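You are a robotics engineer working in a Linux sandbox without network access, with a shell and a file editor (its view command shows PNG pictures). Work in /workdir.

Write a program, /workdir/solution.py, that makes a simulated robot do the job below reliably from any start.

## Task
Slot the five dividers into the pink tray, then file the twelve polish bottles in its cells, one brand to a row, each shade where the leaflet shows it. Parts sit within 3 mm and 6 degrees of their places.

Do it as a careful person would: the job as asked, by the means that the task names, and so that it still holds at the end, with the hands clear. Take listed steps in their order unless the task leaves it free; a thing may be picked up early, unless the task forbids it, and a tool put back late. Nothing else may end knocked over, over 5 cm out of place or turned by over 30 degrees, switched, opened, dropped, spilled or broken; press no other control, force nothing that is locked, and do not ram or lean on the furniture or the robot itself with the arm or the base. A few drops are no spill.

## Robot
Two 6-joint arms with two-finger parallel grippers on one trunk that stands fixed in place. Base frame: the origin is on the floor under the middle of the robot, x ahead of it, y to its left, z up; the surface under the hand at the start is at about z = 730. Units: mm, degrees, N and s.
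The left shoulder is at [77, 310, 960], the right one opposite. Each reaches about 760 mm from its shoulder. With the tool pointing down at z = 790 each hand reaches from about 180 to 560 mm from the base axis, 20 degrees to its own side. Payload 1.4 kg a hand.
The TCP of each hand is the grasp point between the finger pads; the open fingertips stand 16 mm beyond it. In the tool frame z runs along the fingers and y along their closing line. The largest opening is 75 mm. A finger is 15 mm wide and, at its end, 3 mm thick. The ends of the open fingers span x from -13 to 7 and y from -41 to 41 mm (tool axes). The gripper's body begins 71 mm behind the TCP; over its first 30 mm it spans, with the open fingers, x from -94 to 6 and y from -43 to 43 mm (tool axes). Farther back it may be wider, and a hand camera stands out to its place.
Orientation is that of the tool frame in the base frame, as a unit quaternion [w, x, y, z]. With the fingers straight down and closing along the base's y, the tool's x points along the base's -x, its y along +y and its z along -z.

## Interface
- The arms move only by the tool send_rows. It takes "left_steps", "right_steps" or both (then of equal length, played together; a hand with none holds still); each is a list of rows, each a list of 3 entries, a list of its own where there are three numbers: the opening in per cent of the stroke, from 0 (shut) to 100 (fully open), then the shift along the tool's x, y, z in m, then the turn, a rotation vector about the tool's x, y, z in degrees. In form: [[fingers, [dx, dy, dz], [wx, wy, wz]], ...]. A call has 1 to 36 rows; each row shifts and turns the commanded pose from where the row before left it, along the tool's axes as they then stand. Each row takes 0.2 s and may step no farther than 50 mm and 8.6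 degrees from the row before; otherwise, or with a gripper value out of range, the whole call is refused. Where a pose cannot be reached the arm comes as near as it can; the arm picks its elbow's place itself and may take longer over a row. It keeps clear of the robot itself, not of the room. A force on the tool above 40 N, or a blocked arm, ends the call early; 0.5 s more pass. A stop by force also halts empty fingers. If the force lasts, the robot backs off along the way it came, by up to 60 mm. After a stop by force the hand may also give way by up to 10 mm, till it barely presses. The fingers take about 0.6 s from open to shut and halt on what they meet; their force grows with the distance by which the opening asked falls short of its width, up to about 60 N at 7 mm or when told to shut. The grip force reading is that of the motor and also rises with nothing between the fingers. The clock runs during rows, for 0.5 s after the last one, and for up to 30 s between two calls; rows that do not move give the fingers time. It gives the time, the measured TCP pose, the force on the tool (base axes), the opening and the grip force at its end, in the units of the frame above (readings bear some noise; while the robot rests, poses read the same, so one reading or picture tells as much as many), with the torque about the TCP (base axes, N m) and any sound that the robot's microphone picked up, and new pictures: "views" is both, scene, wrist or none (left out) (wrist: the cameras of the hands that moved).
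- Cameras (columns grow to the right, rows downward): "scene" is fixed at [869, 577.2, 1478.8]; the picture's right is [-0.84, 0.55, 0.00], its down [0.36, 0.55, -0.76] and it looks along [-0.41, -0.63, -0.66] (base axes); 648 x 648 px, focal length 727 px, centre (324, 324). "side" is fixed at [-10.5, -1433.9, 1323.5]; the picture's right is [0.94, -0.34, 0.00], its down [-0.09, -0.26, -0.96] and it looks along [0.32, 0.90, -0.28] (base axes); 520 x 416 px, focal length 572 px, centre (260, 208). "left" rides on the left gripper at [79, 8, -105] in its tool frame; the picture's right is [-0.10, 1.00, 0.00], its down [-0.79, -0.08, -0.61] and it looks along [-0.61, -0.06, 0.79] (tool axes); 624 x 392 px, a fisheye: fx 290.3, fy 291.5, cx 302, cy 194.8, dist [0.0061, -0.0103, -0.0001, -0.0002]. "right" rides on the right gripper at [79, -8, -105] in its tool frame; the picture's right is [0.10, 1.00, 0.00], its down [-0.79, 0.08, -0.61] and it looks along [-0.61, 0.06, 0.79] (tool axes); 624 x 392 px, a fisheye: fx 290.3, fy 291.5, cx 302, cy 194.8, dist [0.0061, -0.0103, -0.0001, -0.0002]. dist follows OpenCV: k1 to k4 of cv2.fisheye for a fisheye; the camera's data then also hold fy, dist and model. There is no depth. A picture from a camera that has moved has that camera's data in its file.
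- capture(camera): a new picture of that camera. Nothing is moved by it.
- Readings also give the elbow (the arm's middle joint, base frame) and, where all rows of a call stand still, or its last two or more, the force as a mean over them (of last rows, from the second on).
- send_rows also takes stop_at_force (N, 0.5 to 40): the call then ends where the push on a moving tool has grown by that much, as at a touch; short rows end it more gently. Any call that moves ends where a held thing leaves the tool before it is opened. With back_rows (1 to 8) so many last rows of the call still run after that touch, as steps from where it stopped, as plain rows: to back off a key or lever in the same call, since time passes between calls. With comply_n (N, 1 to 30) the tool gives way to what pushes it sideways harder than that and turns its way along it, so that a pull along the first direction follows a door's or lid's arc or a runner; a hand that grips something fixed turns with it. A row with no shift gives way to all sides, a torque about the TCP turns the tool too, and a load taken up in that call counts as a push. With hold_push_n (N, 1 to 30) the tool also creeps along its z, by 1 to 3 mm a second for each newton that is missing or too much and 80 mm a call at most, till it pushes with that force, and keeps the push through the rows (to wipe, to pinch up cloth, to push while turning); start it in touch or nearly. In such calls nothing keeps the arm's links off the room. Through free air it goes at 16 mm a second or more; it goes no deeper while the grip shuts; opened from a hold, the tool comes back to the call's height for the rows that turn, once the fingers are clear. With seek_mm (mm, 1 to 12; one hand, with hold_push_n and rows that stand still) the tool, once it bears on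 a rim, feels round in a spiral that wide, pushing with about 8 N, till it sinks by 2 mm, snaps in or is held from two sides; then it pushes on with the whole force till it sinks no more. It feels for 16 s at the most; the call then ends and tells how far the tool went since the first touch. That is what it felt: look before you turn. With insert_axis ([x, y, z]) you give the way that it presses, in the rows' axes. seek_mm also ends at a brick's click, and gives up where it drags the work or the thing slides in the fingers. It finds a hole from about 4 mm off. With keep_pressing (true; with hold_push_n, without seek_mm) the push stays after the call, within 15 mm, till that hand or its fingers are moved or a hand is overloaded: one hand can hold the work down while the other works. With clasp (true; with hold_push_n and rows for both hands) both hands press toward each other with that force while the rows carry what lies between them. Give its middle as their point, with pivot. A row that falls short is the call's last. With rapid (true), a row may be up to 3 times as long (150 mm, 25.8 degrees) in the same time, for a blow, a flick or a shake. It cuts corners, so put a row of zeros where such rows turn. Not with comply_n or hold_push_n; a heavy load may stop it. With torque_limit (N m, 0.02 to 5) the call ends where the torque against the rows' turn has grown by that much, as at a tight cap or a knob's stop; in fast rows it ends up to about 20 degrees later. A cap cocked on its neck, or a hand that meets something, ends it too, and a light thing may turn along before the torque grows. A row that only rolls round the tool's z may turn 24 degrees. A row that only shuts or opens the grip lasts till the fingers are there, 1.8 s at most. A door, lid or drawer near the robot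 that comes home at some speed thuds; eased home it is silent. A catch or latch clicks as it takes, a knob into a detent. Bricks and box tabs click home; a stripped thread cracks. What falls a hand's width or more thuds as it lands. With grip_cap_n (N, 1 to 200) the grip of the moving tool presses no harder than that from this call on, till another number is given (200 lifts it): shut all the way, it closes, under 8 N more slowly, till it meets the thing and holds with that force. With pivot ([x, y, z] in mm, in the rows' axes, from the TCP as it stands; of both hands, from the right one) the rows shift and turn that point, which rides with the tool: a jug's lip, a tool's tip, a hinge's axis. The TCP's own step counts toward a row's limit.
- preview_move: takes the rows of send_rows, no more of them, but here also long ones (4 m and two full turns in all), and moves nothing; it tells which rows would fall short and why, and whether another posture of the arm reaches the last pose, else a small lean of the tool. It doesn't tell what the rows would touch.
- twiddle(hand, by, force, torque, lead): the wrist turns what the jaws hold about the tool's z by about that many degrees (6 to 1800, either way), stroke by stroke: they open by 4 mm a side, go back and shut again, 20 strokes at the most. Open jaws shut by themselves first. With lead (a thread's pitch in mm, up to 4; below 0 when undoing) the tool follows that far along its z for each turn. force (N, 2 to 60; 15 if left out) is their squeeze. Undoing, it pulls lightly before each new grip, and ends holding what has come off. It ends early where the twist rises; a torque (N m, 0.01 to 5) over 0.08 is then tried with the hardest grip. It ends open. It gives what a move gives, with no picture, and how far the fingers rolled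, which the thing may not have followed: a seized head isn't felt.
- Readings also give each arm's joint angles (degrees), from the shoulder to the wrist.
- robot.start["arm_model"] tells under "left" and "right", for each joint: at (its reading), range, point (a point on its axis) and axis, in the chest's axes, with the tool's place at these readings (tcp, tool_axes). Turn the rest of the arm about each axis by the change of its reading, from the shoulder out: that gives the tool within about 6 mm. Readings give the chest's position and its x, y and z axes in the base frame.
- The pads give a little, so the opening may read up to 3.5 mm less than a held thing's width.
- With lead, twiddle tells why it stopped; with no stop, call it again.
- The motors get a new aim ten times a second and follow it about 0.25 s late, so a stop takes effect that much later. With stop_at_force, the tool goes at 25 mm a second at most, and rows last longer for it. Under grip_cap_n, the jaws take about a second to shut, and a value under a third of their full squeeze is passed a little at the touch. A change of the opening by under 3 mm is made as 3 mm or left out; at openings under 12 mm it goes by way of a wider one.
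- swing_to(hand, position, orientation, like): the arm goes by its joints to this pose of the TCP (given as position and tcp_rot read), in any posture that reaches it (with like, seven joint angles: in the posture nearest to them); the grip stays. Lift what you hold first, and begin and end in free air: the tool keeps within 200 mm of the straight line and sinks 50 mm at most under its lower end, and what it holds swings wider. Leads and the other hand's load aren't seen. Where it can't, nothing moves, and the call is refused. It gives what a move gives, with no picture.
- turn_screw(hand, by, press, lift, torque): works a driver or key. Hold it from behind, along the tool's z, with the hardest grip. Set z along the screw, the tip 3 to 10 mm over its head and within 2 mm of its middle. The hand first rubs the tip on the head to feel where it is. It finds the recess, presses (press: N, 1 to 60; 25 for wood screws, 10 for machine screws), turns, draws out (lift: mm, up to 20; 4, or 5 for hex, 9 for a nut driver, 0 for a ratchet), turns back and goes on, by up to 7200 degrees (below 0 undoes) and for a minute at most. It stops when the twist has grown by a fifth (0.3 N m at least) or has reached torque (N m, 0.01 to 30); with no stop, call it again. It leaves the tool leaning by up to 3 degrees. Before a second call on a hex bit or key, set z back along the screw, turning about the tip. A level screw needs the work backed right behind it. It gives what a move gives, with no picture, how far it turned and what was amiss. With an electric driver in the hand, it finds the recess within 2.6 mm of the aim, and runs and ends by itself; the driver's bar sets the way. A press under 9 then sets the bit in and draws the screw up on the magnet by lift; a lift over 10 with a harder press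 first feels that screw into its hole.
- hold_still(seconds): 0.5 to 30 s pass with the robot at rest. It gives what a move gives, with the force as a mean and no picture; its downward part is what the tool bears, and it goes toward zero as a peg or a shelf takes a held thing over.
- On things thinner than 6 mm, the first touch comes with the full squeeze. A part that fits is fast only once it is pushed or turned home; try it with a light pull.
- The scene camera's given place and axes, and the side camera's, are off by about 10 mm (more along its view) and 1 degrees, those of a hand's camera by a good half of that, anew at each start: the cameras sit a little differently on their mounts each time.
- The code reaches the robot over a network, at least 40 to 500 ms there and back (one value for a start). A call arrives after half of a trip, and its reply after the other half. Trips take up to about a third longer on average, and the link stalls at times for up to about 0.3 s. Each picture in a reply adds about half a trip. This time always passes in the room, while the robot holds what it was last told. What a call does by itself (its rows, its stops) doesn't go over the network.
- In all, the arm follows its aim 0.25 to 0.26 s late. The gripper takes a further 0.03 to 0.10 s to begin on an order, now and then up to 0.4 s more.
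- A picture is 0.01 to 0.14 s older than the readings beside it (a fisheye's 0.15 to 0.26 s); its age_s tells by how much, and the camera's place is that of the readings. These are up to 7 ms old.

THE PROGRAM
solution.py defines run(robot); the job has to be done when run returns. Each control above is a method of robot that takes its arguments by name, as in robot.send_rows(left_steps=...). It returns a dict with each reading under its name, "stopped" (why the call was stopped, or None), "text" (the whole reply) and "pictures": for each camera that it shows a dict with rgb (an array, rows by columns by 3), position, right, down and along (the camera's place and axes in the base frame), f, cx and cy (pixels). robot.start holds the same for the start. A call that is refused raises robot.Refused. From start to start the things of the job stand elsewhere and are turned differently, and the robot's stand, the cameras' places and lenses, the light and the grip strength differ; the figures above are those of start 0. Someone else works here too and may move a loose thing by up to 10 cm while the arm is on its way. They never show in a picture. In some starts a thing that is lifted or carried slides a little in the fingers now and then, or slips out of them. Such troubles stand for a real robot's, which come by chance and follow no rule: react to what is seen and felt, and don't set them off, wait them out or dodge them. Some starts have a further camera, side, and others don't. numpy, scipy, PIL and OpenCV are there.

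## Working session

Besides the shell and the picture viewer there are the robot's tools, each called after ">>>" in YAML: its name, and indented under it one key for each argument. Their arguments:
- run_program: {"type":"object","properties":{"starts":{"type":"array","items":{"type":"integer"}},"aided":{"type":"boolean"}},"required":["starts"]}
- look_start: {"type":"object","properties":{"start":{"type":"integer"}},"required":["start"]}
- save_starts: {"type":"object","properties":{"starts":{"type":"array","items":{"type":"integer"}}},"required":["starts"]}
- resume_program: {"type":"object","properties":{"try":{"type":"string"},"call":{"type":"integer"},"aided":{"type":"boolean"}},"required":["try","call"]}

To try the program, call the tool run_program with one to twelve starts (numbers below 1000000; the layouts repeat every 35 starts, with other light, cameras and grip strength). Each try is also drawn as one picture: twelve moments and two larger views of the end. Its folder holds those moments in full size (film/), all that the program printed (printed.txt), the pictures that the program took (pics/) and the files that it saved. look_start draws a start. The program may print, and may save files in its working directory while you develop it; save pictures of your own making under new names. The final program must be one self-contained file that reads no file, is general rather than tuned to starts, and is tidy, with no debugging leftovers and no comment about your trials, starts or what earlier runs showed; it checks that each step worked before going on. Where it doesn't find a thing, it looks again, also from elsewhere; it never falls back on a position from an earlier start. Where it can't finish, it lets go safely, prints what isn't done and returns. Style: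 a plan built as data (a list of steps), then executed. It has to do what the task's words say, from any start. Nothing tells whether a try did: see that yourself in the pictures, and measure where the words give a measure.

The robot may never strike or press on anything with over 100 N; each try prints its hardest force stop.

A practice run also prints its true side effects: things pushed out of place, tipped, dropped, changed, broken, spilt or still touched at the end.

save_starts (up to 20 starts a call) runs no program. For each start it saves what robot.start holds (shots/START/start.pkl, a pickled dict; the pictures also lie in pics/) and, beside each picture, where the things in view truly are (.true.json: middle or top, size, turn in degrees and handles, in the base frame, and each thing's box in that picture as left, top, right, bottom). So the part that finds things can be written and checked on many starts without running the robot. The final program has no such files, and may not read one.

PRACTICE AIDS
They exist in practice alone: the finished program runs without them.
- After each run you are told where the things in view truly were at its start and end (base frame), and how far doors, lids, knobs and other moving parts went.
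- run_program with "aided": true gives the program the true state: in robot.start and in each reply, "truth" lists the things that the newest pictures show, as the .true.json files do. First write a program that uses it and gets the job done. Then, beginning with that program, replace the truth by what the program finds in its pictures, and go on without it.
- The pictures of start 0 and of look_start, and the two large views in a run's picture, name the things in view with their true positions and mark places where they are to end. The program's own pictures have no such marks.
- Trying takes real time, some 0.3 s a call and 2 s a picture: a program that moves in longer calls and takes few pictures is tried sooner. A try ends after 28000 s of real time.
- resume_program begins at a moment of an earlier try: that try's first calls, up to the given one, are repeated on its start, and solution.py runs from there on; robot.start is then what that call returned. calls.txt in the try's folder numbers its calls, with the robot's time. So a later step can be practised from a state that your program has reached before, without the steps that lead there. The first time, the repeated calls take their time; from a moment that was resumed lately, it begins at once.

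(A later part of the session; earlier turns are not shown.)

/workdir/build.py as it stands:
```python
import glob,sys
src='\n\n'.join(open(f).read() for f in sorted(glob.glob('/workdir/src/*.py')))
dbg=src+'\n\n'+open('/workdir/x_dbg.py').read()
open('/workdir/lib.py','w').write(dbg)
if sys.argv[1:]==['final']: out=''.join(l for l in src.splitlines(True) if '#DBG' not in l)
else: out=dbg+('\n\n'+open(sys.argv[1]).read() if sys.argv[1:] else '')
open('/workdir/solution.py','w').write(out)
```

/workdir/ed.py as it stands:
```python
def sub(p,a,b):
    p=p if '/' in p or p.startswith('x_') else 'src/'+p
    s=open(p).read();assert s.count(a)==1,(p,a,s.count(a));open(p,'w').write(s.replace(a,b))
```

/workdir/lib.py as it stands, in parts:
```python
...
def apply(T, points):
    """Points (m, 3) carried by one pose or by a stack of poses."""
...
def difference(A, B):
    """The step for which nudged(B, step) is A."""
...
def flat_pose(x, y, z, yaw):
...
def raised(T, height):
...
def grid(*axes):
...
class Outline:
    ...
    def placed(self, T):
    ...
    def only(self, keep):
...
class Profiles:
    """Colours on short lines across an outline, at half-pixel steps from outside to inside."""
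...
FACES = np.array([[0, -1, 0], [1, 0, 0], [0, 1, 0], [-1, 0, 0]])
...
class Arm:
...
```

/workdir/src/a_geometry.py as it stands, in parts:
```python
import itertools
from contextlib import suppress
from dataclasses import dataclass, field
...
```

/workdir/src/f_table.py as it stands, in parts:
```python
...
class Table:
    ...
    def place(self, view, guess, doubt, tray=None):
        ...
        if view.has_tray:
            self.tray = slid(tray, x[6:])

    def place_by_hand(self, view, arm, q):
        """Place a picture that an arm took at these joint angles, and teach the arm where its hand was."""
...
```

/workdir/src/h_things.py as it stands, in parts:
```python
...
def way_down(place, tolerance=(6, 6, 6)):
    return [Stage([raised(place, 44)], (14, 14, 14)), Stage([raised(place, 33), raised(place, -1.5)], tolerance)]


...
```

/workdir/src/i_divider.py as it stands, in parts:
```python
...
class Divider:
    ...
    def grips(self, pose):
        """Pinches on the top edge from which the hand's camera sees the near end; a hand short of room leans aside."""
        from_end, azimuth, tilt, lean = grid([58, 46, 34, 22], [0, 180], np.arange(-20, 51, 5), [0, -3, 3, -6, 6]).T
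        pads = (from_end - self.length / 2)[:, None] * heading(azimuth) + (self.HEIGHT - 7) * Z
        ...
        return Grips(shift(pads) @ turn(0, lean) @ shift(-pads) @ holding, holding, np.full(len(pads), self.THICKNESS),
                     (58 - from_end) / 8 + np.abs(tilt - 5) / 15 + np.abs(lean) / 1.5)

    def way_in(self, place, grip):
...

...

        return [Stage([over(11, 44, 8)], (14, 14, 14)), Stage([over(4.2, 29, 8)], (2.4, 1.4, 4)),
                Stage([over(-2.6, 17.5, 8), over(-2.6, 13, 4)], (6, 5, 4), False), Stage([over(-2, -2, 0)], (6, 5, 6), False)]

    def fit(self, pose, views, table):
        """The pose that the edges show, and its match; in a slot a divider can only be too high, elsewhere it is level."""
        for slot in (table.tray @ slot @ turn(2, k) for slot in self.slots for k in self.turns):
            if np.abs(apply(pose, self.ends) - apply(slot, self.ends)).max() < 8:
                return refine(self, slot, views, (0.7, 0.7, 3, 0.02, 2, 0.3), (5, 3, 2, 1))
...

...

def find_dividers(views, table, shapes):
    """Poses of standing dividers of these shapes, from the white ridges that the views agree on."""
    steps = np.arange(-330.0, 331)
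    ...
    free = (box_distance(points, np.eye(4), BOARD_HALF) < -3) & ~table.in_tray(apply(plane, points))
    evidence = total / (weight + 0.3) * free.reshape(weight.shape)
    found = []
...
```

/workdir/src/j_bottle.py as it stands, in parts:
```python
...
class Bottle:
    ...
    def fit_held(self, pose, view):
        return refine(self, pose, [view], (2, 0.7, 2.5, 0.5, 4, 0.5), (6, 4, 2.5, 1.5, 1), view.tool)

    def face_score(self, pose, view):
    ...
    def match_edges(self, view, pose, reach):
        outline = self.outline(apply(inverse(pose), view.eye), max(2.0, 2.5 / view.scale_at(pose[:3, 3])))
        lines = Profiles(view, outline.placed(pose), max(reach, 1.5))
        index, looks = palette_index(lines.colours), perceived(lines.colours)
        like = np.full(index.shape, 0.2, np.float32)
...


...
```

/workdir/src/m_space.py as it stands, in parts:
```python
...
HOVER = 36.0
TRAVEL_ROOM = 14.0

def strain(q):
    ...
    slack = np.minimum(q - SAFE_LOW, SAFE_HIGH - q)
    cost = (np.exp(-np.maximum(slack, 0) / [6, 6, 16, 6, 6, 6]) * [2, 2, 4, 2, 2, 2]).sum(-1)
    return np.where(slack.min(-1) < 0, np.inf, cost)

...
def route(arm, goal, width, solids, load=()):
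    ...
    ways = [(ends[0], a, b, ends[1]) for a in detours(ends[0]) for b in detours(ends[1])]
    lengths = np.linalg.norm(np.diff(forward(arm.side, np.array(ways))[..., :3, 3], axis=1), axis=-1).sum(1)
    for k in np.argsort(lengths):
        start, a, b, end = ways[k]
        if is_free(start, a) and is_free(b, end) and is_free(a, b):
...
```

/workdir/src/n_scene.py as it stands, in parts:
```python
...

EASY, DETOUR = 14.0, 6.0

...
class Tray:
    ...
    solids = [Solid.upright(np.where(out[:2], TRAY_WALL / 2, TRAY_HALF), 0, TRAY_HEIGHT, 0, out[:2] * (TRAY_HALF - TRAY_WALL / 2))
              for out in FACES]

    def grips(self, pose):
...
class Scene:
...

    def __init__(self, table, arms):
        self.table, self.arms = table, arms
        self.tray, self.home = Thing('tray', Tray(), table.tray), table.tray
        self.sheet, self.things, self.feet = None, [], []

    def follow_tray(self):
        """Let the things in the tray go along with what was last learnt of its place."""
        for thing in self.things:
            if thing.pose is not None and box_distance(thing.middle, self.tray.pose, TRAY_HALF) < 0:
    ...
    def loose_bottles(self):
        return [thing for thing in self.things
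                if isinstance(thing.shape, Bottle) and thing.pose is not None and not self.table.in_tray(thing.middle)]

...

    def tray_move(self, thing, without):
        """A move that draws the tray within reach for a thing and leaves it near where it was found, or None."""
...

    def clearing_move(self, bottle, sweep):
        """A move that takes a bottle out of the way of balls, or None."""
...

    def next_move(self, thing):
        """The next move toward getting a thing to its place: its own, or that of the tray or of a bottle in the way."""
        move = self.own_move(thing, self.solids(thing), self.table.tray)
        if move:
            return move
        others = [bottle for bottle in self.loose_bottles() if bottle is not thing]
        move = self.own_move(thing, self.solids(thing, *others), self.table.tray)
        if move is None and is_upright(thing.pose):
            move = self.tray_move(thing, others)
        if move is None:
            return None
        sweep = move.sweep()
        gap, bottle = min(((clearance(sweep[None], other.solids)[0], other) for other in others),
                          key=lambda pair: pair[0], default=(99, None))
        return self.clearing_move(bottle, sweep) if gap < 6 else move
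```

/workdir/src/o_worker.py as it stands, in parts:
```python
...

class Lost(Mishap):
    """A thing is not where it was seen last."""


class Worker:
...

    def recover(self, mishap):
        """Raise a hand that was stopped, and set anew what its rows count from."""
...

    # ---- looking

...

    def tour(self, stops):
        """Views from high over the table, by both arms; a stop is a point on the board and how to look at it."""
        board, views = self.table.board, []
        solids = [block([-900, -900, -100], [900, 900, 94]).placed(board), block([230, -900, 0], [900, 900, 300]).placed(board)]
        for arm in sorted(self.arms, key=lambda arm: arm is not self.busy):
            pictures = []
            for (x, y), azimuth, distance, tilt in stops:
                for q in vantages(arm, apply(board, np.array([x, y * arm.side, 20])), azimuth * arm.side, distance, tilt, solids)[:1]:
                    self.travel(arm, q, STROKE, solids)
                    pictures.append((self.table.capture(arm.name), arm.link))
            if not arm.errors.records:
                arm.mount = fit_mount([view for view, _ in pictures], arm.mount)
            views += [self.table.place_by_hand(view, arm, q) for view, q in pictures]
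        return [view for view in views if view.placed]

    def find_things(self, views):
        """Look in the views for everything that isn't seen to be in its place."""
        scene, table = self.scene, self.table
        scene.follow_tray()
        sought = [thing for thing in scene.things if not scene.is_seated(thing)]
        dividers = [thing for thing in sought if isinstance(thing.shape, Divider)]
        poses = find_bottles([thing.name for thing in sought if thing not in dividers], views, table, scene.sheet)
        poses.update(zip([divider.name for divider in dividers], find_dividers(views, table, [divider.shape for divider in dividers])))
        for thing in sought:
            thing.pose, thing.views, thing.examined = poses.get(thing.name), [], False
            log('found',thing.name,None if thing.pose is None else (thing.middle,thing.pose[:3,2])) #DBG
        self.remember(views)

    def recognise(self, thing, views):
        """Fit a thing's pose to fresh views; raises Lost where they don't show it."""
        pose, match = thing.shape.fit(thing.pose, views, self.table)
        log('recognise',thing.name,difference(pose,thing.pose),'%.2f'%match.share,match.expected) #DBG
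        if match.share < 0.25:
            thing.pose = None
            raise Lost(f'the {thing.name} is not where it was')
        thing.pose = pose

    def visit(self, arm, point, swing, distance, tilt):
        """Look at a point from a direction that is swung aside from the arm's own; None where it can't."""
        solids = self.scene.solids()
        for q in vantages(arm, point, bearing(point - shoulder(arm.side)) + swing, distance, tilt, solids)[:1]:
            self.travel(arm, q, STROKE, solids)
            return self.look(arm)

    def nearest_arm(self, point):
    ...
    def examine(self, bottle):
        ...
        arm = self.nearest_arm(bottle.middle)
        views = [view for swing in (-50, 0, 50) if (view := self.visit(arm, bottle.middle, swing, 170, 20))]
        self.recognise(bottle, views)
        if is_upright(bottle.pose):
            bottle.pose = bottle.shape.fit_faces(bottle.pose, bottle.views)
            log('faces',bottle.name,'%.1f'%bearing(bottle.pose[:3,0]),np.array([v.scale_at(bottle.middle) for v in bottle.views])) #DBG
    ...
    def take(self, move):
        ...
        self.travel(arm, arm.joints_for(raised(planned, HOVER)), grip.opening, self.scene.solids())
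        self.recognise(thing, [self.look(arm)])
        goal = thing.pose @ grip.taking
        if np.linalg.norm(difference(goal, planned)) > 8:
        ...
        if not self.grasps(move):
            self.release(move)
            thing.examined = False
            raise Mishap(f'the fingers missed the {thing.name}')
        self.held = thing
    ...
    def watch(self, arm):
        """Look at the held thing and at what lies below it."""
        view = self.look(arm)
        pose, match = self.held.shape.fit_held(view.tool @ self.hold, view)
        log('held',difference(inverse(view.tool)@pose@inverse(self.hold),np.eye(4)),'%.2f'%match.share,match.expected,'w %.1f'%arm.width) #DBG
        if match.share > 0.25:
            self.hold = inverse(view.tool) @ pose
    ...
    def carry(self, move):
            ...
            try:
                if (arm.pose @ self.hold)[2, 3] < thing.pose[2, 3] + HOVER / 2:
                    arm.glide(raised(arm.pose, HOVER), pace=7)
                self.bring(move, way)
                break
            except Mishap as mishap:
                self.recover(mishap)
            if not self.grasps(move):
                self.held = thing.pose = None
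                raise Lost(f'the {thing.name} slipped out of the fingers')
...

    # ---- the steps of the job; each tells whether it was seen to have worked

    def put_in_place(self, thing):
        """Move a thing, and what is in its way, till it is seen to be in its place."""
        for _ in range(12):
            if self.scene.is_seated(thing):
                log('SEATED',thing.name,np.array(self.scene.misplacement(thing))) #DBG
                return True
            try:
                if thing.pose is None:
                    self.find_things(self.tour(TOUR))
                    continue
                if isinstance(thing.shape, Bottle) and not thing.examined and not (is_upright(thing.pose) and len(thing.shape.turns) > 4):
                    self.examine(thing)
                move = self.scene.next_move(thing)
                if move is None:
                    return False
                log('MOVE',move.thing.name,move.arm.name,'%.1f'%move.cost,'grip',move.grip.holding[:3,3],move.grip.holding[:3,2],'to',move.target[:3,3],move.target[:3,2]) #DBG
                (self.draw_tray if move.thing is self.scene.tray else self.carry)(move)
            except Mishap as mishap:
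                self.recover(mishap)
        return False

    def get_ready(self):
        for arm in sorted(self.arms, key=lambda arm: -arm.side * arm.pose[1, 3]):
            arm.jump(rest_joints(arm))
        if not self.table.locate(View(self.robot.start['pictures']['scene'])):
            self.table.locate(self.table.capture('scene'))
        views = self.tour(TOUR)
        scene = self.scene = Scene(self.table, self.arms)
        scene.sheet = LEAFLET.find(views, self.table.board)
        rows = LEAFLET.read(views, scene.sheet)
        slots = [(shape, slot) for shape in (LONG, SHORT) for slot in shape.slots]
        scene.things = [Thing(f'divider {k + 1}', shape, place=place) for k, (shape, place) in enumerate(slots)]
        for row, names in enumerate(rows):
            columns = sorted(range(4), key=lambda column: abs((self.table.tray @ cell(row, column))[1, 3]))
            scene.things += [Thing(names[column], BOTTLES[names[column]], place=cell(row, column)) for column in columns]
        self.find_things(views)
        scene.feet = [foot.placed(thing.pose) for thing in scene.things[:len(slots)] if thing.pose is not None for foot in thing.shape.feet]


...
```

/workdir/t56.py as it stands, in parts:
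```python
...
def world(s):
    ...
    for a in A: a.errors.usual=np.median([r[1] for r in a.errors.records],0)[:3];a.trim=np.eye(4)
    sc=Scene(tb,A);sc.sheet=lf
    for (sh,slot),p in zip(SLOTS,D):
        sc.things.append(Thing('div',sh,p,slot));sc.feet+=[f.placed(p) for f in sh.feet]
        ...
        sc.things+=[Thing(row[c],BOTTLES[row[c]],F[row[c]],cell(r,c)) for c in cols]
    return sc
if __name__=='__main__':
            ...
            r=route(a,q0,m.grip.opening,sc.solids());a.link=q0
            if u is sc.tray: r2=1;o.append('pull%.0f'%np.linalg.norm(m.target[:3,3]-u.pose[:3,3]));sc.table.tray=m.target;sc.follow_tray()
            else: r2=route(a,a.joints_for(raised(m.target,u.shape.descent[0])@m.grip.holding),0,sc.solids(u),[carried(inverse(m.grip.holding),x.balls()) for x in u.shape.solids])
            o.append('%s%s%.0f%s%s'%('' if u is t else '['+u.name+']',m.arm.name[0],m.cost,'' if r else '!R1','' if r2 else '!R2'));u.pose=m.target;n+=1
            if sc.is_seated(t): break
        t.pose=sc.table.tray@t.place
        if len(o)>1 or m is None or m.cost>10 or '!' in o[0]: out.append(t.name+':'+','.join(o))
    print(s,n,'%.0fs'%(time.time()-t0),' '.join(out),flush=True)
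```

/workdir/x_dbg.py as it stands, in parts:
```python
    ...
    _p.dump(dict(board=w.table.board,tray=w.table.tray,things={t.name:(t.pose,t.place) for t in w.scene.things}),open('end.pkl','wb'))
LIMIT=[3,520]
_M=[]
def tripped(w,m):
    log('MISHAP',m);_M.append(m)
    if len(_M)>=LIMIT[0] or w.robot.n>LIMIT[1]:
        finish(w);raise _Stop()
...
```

View /workdir/runs/023_start17/film.png

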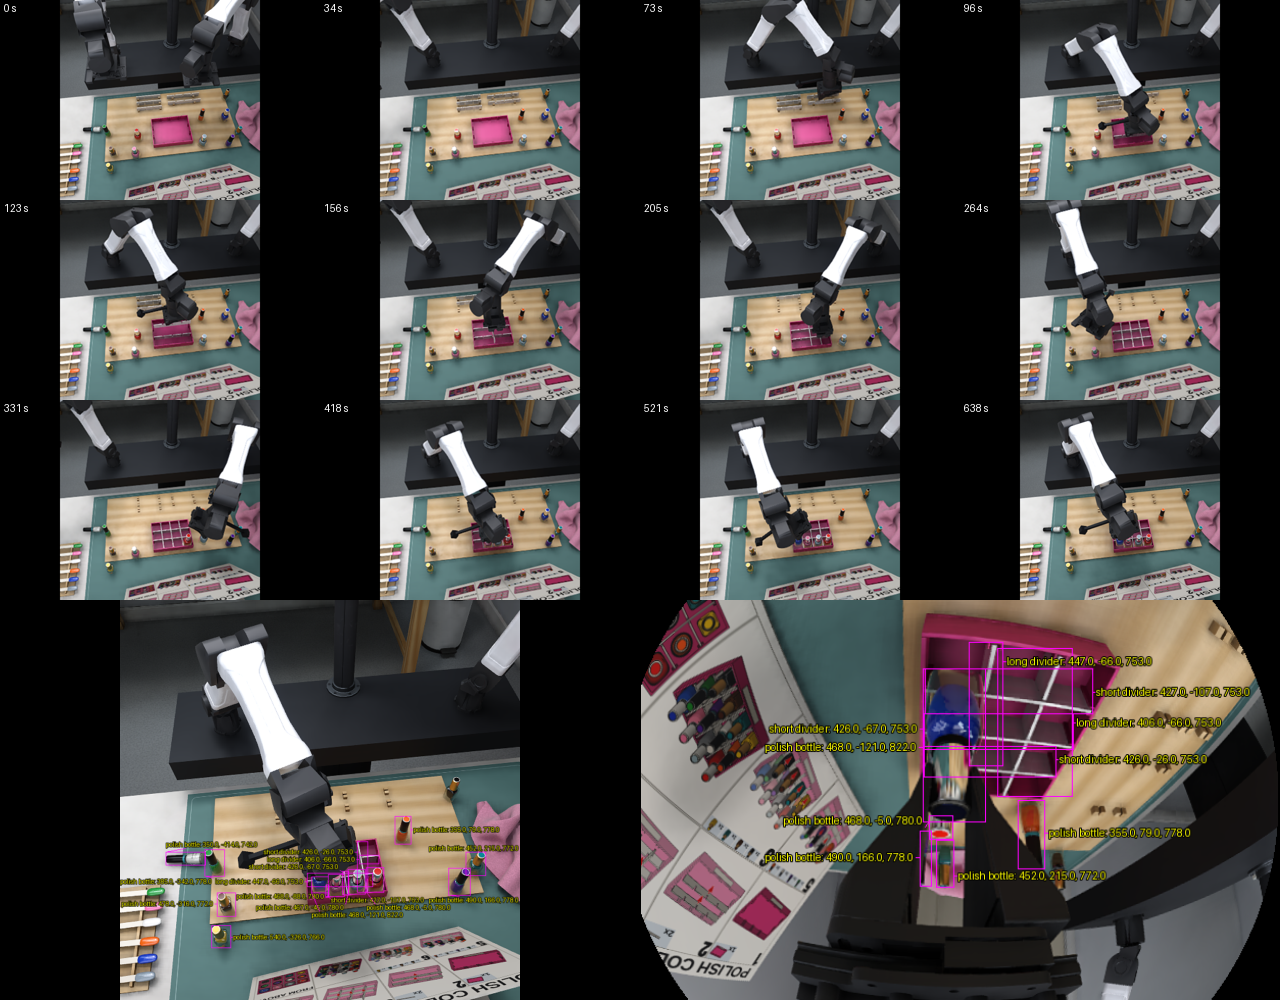

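```bash
cd /workdir; cat > e1.py <<'E'
from ed import sub
sub('f_table.py',"""            self.tray = slid(tray, x[6:])
""","""            self.tray = slid(tray, x[6:])
        view.tray = self.tray
""")
sub('j_bottle.py',"""        lines = Profiles(view, outline.placed(pose), max(reach, 1.5))
""","""        outline = outline.only(box_distance(apply(pose, outline.points), view.tray, np.r_[TRAY_HALF, TRAY_HEIGHT + 4]) > 0)
        lines = Profiles(view, outline.placed(pose), max(reach, 1.5))
""")
sub('j_bottle.py',"""        return refine(self, pose, [view], (2, 0.7, 2.5, 0.5, 4, 0.5), (6, 4, 2.5, 1.5, 1), view.tool)
""","""        \"\"\"A held bottle's pose and its match; it has stayed as it was in the fingers unless a slip fits far better.\"\"\"
        firm = refine(self, pose, [view], (1, 0.5, 0.7, 0.2, 0.5, 0.2), (3, 2, 1.5, 1), view.tool)
        slipped = refine(self, pose, [view], (3, 0.7, 5, 0.5, 6, 0.5), (9, 6, 4, 2.5, 1.5, 1), view.tool)
        return slipped if slipped[1].share > firm[1].share + 0.1 else firm
""")
sub('h_things.py',"raised(place, -1.5)]","raised(place, 0.5)]")
sub('i_divider.py',"""Stage([over(-2.6, 17.5, 8), over(-2.6, 13, 4)], (6, 5, 4), False), Stage([over(-2, -2, 0)], (6, 5, 6), False)]""",
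"""Stage([over(-2.6, 17.5, 8), over(-2.6, 13, 4)], (14, 14, 6), False), Stage([over(-1, 0, 0)], (14, 14, 6), False)]""")
sub('i_divider.py',"np.arange(-20, 51, 5)","np.arange(-20, 41, 5)")
sub('i_divider.py',"(58 - from_end) / 8 + np.abs(tilt - 5) / 15 +","(58 - from_end) / 8 + np.abs(tilt - 5) / 15 + np.maximum(tilt - 25, 0) / 5 +")
sub('m_space.py',"[2, 2, 4, 2, 2, 2]","[2, 2, 9, 2, 2, 2]")
E
python3 e1.py; python3 - <<'E'
import numpy as np,sys
sys.path.insert(0,'/workdir')
from tr import truth
P=[]
for s in range(35):
    T=truth(s);o=np.array(min(t['centre'] for t in T if t['name']=='long divider'))
    tr=o[:2]+[185,-85]
    for t in T:
        if 'bottle' in t['name']: P.append((*(np.array(t['centre'][:2])-tr),abs(t['tilt'])>30,s))
P=np.array(P)
from PIL import Image,ImageDraw
im=Image.new('RGB',(900,620),'white');d=ImageDraw.Draw(im)
f=lambda x,y:(450-y,300-x)
def rect(x0,y0,x1,y1,c): 
    a,b=f(x0,y0),f(x1,y1);d.rectangle([min(a[0],b[0]),min(a[1],b[1]),max(a[0],b[0]),max(a[1],b[1])],outline=c)
rect(-220,-290,100,290,'brown');rect(-63,-83,63,83,'magenta')
for x in(-185,-148): rect(x-1,5,x+1,165,'gray')
for x in(-198,-165,-132): rect(x-1,-145,x+1,-25,'gray')
for x,y,l,s in P:
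    u,v=f(x,y);d.ellipse([u-3,v-3,u+3,v+3],fill='red' if l else 'blue')
im.save('v/a.png')
E
```

```text
(no output)
```

View /workdir/v/a.png

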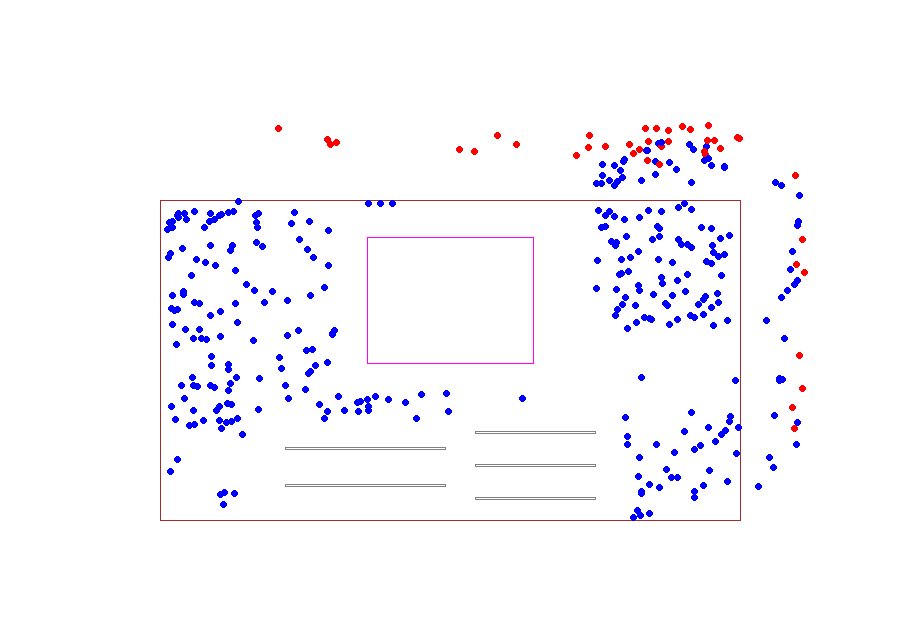

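```bash
cd /workdir; cat > e2.py <<'E'
from ed import sub
sub('n_scene.py',"""              for out in FACES]
""","""              for out in FACES] + [Solid.upright(TRAY_HALF, 0, TRAY_FLOOR)]
""")
s=open('src/n_scene.py').read()
a=s.index("    def tray_move");b=s.index("    def clearing_move")
s=s[:a]+'''    def tray_move(self, thing, without, to_beat):
        """A move of the tray that makes a thing's own move easier and leaves it near where it was found, or None."""
        inside = [other for other in self.things if other.pose is not None and self.table.in_tray(other.middle)]
        solids, options = self.solids(self.tray, *inside, *without), []
        for pull, yaw in grid([0, 25, 42], [0, -10, 10, -20, 20]):
            target = self.home @ flat_pose(-pull, 0, 0, yaw)
            walls = [solid.placed(target) for solid in Tray.solids]
            if clearance(np.vstack([wall.balls() for wall in walls])[None], solids[2:])[0] > 6:
                move = self.own_move(thing, self.solids(self.tray, thing, *inside, *without) + walls, target)
                options.append((move.cost + 1.5 + pull / 40 + abs(yaw) / 10 if move else np.inf, target))
        cost, target = min(options, key=lambda option: option[0], default=(np.inf, None))
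        if cost >= to_beat or np.linalg.norm(difference(target, self.tray.pose)) < 7:
            return None
        return choose_move(self.arms, self.tray, *self.picks(self.tray, solids), target[None], solids)

'''+s[b:]
a=s.index("    def next_move")
s=s[:a]+'''    def next_move(self, thing):
        """The next move toward getting a thing to its place: its own, or that of the tray or of a bottle in the way."""
        direct = self.own_move(thing, self.solids(thing), self.table.tray)
        if direct and (direct.cost < AWKWARD or isinstance(thing.shape, Bottle)):
            return direct
        others = [bottle for bottle in self.loose_bottles() if bottle is not thing]
        move = self.own_move(thing, self.solids(thing, *others), self.table.tray)
        if is_upright(thing.pose):
            move = self.tray_move(thing, others, move.cost if move else np.inf) or move
        if move is None or direct and move.thing is thing and direct.cost < move.cost + DETOUR:
            return direct
        sweep = move.sweep()
        gap, bottle = min(((clearance(sweep[None], other.solids)[0], other) for other in others),
                          key=lambda pair: pair[0], default=(99, None))
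        return (self.clearing_move(bottle, sweep) or direct) if gap < 6 else move
'''
s=s.replace("EASY, DETOUR = 14.0, 6.0","AWKWARD, EASY, DETOUR = 4.0, 14.0, 6.0")
open('src/n_scene.py','w').write(s)
sub('t56.py',"zip(SLOTS,D)","zip([(sh,sl) for sh in (LONG,SHORT) for sl in sh.slots],D)")
sub('./t56.py',"u.shape.descent[0]","44")
E
sed -i "s/sub('t56.py'/sub('.\/t56.py'/" e2.py; python3 e2.py; python3 - <<'E'
s=open('/workdir/t56.py').read()
s=s.replace("o.append('pull%.0f'%np.linalg.norm(m.target[:3,3]-u.pose[:3,3]))","o.append('pull%.0f/%.0f'%tuple(difference(m.target,sc.home)[[0,5]]))")
s=s.replace("'' if r else '!R1'","('e%.0f'%a.joints_for(m.target@m.grip.holding)[2] if t.name=='div' else '')+('' if r else '!R1')").replace("m.cost>10","m.cost>(4 if t.name=='div' else 12)")
open('/workdir/t56.py','w').write(s)
E
python3 build.py; ls cache | grep world | tr '\n' ' '; export OMP_NUM_THREADS=1 OPENBLAS_NUM_THREADS=1; (python3 t56.py 0 6 5 17 26 > o1.txt 2>&1 &  python3 t56.py 1 7 27 32 21 > o2.txt 2>&1; wait); cat o1.txt o2.txt
```

```text
world0.pkl world1.pkl world10.pkl world11.pkl world12.pkl world13.pkl world14.pkl world16.pkl world17.pkl world19.pkl world2.pkl world20.pkl world21.pkl world23.pkl world25.pkl world26.pkl world27.pkl world29.pkl world3.pkl world30.pkl world32.pkl world33.pkl world34.pkl world4.pkl world5.pkl world6.pkl world7.pkl world8.pkl world9.pkl 0 18 16s div:pull-42/10,[tray]l2e87,l5e52 div:r4e64 div:l4e62
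6 24 26s div:pull-42/20,[tray]l3e86,l8e52 div:l5e52 div:pull-42/0,[tray]l2e78,l6e50 div:l5e62 div:r7e50 red:r11,l3 black:l25,r3,r3 yellow:r26,l3,l2
5 21 15s div:r4e62 grey:l17,r2,r3 pink:r14,r2,r4
17 18 13s div:r10e105 white:r5,l1
26 17 11s div:l4e68
1 24 27s div:[orange]l1e100,pull-42/20,[tray]l2e84,l4e56 div:r4e64 div:l4e65 grey:r25,l2,r3 red:r23,r2,l2 white:r2,l2
7 23 23s div:[orange]l1e102,pull-42/0,[tray]l2e87,l4e53 div:r4e66 black:l25,r3,l2 yellow:r18,l3,l2
27 18 13s div:pull-42/0,[tray]r2e91,r4e54 div:r5e48
32 21 25s div:r4e53 div:r5e73 div:l4e65 div:r4e62 red:r13,r3,l2 grey:l14,l3,r3
21 22 17s div:pull-42/0,[tray]l2e91,l4e57 pink:[yellow]r2,[brown]r3,r27,l2,r4
```

```bash
cd /workdir; cat > e3.py <<'E'
from ed import sub
sub('m_space.py',"""    lengths = np.linalg.norm(np.diff(forward(arm.side, np.array(ways))[..., :3, 3], axis=1), axis=-1).sum(1)
    for k in np.argsort(lengths):
""","""    points = forward(arm.side, np.array(ways))[..., :3, 3] + arm.errors.usual
    legs = np.linalg.norm(np.diff(points, axis=1), axis=-1)
    too_low = np.maximum(CRUISING_HEIGHT - points[:, 1:3, 2], 0).sum(1) * np.clip(legs[:, 1] / 30 - 1, 0, 4)
    for k in np.argsort(legs.sum(1) + too_low * (not load)):
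""")
sub('m_space.py',"""\"\"\"Joint angles to pass through on a free way to the goal, or None.\"\"\"""","""\"\"\"Joint angles to pass through on a free way to the goal, or None; an empty hand keeps above the bottles if it can.\"\"\"""")
sub('m_space.py',"TRAVEL_ROOM = 14.0","TRAVEL_ROOM, CRUISING_HEIGHT = 14.0, 850.0")
sub('n_scene.py','''
    def fit(self, pose, views, table):
        return table.tray, views[-1].match['tray']
''','')
sub('n_scene.py','''    def follow_tray(self):
        """Let the things in the tray go along with what was last learnt of its place."""
''','''    def follow_tray(self, drawn=False):
        """Let the things in the tray go along with what was last learnt of its place."""
        if not drawn and np.linalg.norm(difference(self.table.tray, self.tray.pose)) > 15:
            self.home = self.table.tray @ inverse(self.tray.pose) @ self.home
''')
s=open('src/o_worker.py').read()
a=s.index("    def tour(");b=s.index("    def recognise(")
s=s[:a]+'''    def tour(self, stops):
        """Views from high over the table, by both arms; a stop is a point on the board and how to look at it."""
        board, views = self.table.board, []
        unknown = [block([-900, -900, -100], [900, 900, 94]).placed(board), block([230, -900, 0], [900, 900, 300]).placed(board)]
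        for arm in sorted(self.arms, key=lambda arm: arm is not self.busy):
            pictures = []
            for (x, y), azimuth, distance, tilt in stops:
                for q in vantages(arm, apply(board, np.array([x, y * arm.side, 20])), azimuth * arm.side, distance, tilt, unknown)[:1]:
                    with self.carefully():
                        self.travel(arm, q, STROKE, self.scene.solids() if self.scene else unknown)
                        pictures.append((self.table.capture(arm.name), arm.link))
            if pictures and not arm.errors.records:
                arm.mount = fit_mount([view for view, _ in pictures], arm.mount)
            views += [self.table.place_by_hand(view, arm, q) for view, q in pictures]
        return [view for view in views if view.placed]

    def find_things(self, views):
        """Make sure of the loose things' places in fresh views, and search these for the things that are missing."""
        scene, table = self.scene, self.table
        scene.follow_tray()
        for thing in scene.things:
            if thing.pose is not None and not table.in_tray(thing.middle):
                if thing.shape.fit(thing.pose, closest(views, thing.middle), table)[1].share < 0.3:
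                    thing.pose = None
        sought = [thing for thing in scene.things if thing.pose is None]
        dividers = [thing for thing in sought if isinstance(thing.shape, Divider)]
        known = [thing.pose for thing in scene.things if thing.pose is not None]
        poses = find_bottles([thing.name for thing in sought if thing not in dividers], views, table, scene.sheet)
        poses.update(zip([thing.name for thing in dividers], find_dividers(views, table, [thing.shape for thing in dividers], known)))
        for thing in sought:
            thing.pose, thing.views, thing.examined = poses.get(thing.name), [], False
            log('found',thing.name,None if thing.pose is None else (thing.middle,thing.pose[:3,2])) #DBG
        self.remember(views)

    def search(self, thing):
        """Look all over the table for a thing, and again from elsewhere; tells whether it was found."""
        views = []
        for stops in (TOUR, OTHER_TOUR):
            views += self.tour(stops)
            self.find_things(views)
            if thing.pose is not None:
                return True
        return False

'''+s[b:]
a=s.index("    def recover(");b=s.index("    # ---- looking")
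s=s[:a]+'''    @contextmanager
    def carefully(self):
        """After a mishap, raise a hand that was stopped and set anew what its rows count from."""
        try:
            yield
        except Mishap as mishap:
            print('Trouble:', mishap)
            tripped(self,mishap) #DBG
            for arm in self.arms:
                if arm.adrift:
                    with suppress(Mishap):
                        arm.glide(raised(arm.pose, HOVER), pace=8)
                    with suppress(Mishap):
                        arm.jump(np.clip(arm.q, SAFE_LOW, SAFE_HIGH))

'''+s[b:]
s=s.replace('''        self.recognise(thing, [self.look(arm)])
        goal = thing.pose''','''        view = self.look(arm)
        if thing is not self.scene.tray:
            self.recognise(thing, [view])
        goal = thing.pose''')
s=s.replace('''            self.release(move)
            self.look(move.arm)
''','''            self.scene.follow_tray(drawn=True)
            self.release(move)
            self.look(move.arm)
''')
s=s.replace('''            try:
                if (arm.pose @ self.hold)[2, 3] < thing.pose[2, 3] + HOVER / 2:
                    arm.glide(raised(arm.pose, HOVER), pace=7)
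                self.bring(move, way)
                break
            except Mishap as mishap:
                self.recover(mishap)
''','''            with self.carefully():
                if (arm.pose @ self.hold)[2, 3] < thing.pose[2, 3] + HOVER / 2:
                    arm.glide(raised(arm.pose, HOVER), pace=7)
                self.bring(move, way)
                break
''')
s=s.replace('''

class Lost(Mishap):''','''OTHER_TOUR = (((-150, -120), 30, 260, 0), ((-110, -300), -20, 260, 0), ((60, -400), -60, 260, 10), ((230, -300), -40, 260, 25),
              ((210, -130), 20, 240, 30), ((60, -20), 15, 240, 10))


class Lost(Mishap):''')
a=s.index("    # ---- the steps of the job")
s=s[:a]+'''    # ---- the steps of the job; each tells whether it was seen to have worked

    def put_in_place(self, things):
        """Move things, and what is in their way, till they are seen to be in their places."""
        for thing in things:
            for _ in range(12):
                if self.scene.is_seated(thing) or thing.pose is None and not self.search(thing):
                    break
                with self.carefully():
                    if isinstance(thing.shape, Bottle) and not thing.examined:
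                        self.examine(thing)
                    move = self.scene.next_move(thing)
                    if move is None:
                        break
                    log('MOVE',move.thing.name,move.arm.name,'%.1f'%move.cost,'grip',move.grip.holding[:3,3],move.grip.holding[:3,2],'to',move.target[:3,3],move.target[:3,2]) #DBG
                    (self.draw_tray if move.thing is self.scene.tray else self.carry)(move)
            log('SEATED' if self.scene.is_seated(thing) else 'FAILED',thing.name,thing.pose is not None and np.array(self.scene.misplacement(thing))) #DBG
        return all(map(self.scene.is_seated, things))

    def check(self, things):
        """Look at the tray from several sides, and put right what isn't in its place."""
        for _ in range(3):
            views = []
            for arm, swing in itertools.product(sorted(self.arms, key=lambda arm: arm is not self.busy), (-25, 25)):
                with self.carefully():
                    views += self.visit(arm, self.table.tray[:3, 3] + 60 * Z, swing, 190, 0)
            for thing in things:
                if thing.pose is not None and self.table.in_tray(thing.middle):
                    with self.carefully():
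                        self.recognise(thing, views)
            amiss = [thing for thing in things if not self.scene.is_seated(thing)]
            log('CHECK',[t.name for t in amiss],np.array([self.scene.misplacement(t) for t in things if t.pose is not None]).T) #DBG
            if not amiss or not self.put_in_place(amiss):
                return not amiss
        return True

    def survey(self):
        """Find the tray, the leaflet and the things; returns the leaflet's rows of shades, or None."""
        for arm in sorted(self.arms, key=lambda arm: -arm.side * arm.pose[1, 3]):
            with self.carefully():
                arm.jump(rest_joints(arm))
        if not self.table.locate(View(self.robot.start['pictures']['scene'])):
            self.table.locate(self.table.capture('scene'))
        views = []
        for stops in (TOUR, OTHER_TOUR):
            views += self.tour(stops)
            sheet = LEAFLET.find(views, self.table.board)
            rows = sheet is not None and LEAFLET.read(views, sheet)
            if rows:
                self.scene = Scene(self.table, self.arms, sheet, rows)
                self.find_things(views)
                self.scene.note_feet()
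                return True
        return False

    def withdraw(self):
        for _ in range(2):
            with self.carefully():
                self.park(self.scene.solids() if self.scene else [])


@dataclass
class Step:
    """One entry of the plan; the job can't go on after a vital step that failed."""
    action: object
    things: list
    vital: bool = False


def make_plan(dividers, bottles):
    return [*(Step(Worker.put_in_place, [divider], vital=True) for divider in dividers),
            Step(Worker.check, dividers, vital=True),
            *(Step(Worker.put_in_place, [bottle]) for bottle in bottles),
            Step(Worker.check, bottles)]


def run(robot):
    robot = debug(robot) #DBG
    worker = Worker(robot)
    if worker.survey():
        scene = worker.scene
        for step in make_plan(scene.dividers, scene.bottles):
            if not step.action(worker, step.things) and step.vital:
                break
        left = [thing.name for thing in scene.things if not scene.is_seated(thing)]
        print('Not in place: ' + ', '.join(left) if left else 'All dividers and bottles are in their places.')
    else:
        print('Nothing is done: the leaflet could not be read.')
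    worker.withdraw()
    finish(worker) #DBG
'''
s=s.replace('''        """Look at a point from a direction that is swung aside from the arm's own; None where it can't."""
        solids = self.scene.solids()
        for q in vantages(arm, point, bearing(point - shoulder(arm.side)) + swing, distance, tilt, solids)[:1]:
            self.travel(arm, q, STROKE, solids)
            return self.look(arm)
''','''        """A view of a point from a direction that is swung aside from the arm's own, or none where it can't be had."""
        solids = self.scene.solids()
        for q in vantages(arm, point, bearing(point - shoulder(arm.side)) + swing, distance, tilt, solids)[:1]:
            self.travel(arm, q, STROKE, solids)
            yield self.look(arm)
''')
s=s.replace('''        views = [view for swing in (-50, 0, 50) if (view := self.visit(arm, bottle.middle, swing, 170, 20))]
        self.recognise(bottle, views)
        if is_upright(bottle.pose):
''','''        is_round = len(bottle.shape.turns) > 4
        if not (is_round and is_upright(bottle.pose)):
            self.recognise(bottle, [view for swing in (-50, 0, 50) for view in self.visit(arm, bottle.middle, swing, 170, 20)])
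        if is_upright(bottle.pose) and not is_round:
''')
s=s.replace("""the things; returns the leaflet's rows of shades, or None.""","""the things; tells whether the leaflet could be read.""")
open('src/o_worker.py','w').write(s)
sub('a_geometry.py',"import suppress","import contextmanager, suppress")
sub('n_scene.py','''    def __init__(self, table, arms):
        self.table, self.arms = table, arms
        self.tray, self.home = Thing('tray', Tray(), table.tray), table.tray
        self.sheet, self.things, self.feet = None, [], []
''','''    def __init__(self, table, arms, sheet, rows):
        self.table, self.arms, self.sheet = table, arms, sheet
        self.tray, self.home = Thing('tray', Tray(), table.tray), table.tray
        self.dividers = [Thing(f'{size} divider {k + 1}', shape, place=slot)
                         for size, shape in (('long', LONG), ('short', SHORT)) for k, slot in enumerate(shape.slots)]
        columns = sorted(range(4), key=lambda column: abs((table.tray @ cell(1, column))[1, 3]))
        self.bottles = [Thing(f'{names[column]} bottle', BOTTLES[names[column]], place=cell(row, column))
                        for row, names in enumerate(rows) for column in columns]
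        self.things, self.feet = self.dividers + self.bottles, []

    def note_feet(self):
        """The feet that the dividers stand in stay on the board."""
        self.feet = [foot.placed(thing.pose) for thing in self.dividers if thing.pose is not None for foot in thing.shape.feet]
''')
sub('n_scene.py','''        return [thing for thing in self.things
                if isinstance(thing.shape, Bottle) and thing.pose is not None and not self.table.in_tray(thing.middle)]''',
'''        return [thing for thing in self.bottles if thing.pose is not None and not self.table.in_tray(thing.middle)]''')
sub('n_scene.py',"f'{names[column]} bottle', BOTTLES","names[column], BOTTLES")
sub('i_divider.py','''def find_dividers(views, table, shapes):
    """Poses of standing dividers of these shapes, from the white ridges that the views agree on."""''','''def find_dividers(views, table, shapes, taken):
    """Poses of standing dividers of these shapes, from the white ridges that the views agree on outside the taken solids."""''')
sub('i_divider.py','''    evidence = total''','''    for solid in taken:
        free &= solid.distance(apply(plane, points)) > 5
    evidence = total''')
sub('o_worker.py',"known = [thing.pose for thing in scene.things if thing.pose is not None]","known = [solid for thing in scene.dividers if thing.pose is not None for solid in thing.solids]")
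sub('x_dbg.py',"LIMIT=[3,520]","LIMIT=[7,800]")
sub('x_dbg.py',"    log('MISHAP',m);_M.append(m)\n","    log('MISHAP',m);_M.append(m)\n")
E
python3 e3.py; python3 - <<'E'
s=open('/workdir/t56.py').read()
a=s.index("    sc=Scene(tb,A)");b=s.index("    return sc")
s=s[:a]+"""    sc=Scene(tb,A,lf,order)
    for t,p in zip(sc.dividers,D): t.pose=p;t.name='div'
    for t in sc.bottles: t.pose=F[t.name]
    sc.note_feet()
"""+s[b:]
s=s.replace("sc.follow_tray()","sc.follow_tray(True)")
open('/workdir/t56.py','w').write(s)
E
python3 build.py; export OMP_NUM_THREADS=1 OPENBLAS_NUM_THREADS=1; python3 t56.py 0; python3 -m pyflakes solution.py 2>/dev/null | head; python3 - <<'E'
import rp
w=rp.replay('023_start17',31)
E
```

```text
0 18 16s div:pull-42/10,[tray]l2e87,l5e52 div:r4e64 div:l4e62
27 found long divider 1 (array([274.2,  24.6, 749. ]), array([ 0., -0.,  1.]))
27 found long divider 2 (array([237. ,  24.8, 749. ]), array([ 0., -0.,  1.]))
27 found short divider 1 (array([ 290.1, -145.3,  749. ]), array([0., 0., 1.]))
27 found short divider 2 (array([ 257. , -145.4,  749. ]), array([0., 0., 1.]))
27 found short divider 3 (array([ 223.8, -145.2,  749. ]), array([-0.,  0.,  1.]))
27 found red (array([ 434.6, -206.2,  776. ]), array([-0., -0.,  1.]))
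27 found grey (array([492.4,  62.1, 776. ]), array([-0., -0.,  1.]))
27 found pink (array([ 511.5, -218.7,  776. ]), array([-0., -0.,  1.]))
27 found blue (array([384.1, 188.8, 776. ]), array([-0.,  0.,  1.]))
27 found orange (array([372.1,  84. , 778. ]), array([-0., -0.,  1.]))
27 found white (array([ 368.2, -409.8,  741.6]), array([-0.1, -1. , -0.1]))
27 found purple (array([507.7, 170.9, 778. ]), array([ 0., -0.,  1.]))
27 found green (array([ 402.3, -337.2,  778. ]), array([0., 0., 1.]))
27 found yellow (array([ 557.8, -320.9,  766. ]), array([-0.,  0.,  1.]))
27 found teal (array([469.3, 217.9, 772. ]), array([-0., -0.,  1.]))
27 found brown (array([ 495.3, -311.2,  772. ]), array([-0.,  0.,  1.]))
27 found black (array([272.1, 229.1, 772. ]), array([-0.,  0.,  1.]))
27 MOVE long divider 1 right 1.2 grip [-22.8   0.   28. ] [ 0.1  0.  -1. ] to [442.9 -59.7 740. ] [0. 0. 1.]
29 look right b0.57 t0.87 trim [-0.2 -0.3 -0.3  0.  -0.1 -0.1] tray [59.  -0.2 -0.3]
29 recognise long divider 1 [-0.6  0.   0.  -0.  -0.  -0.4] 0.86 80
31 take long divider 1 miss [-0.2  1.   0.8 -0.1  0.1  0.1] width 1.8/2.0
```

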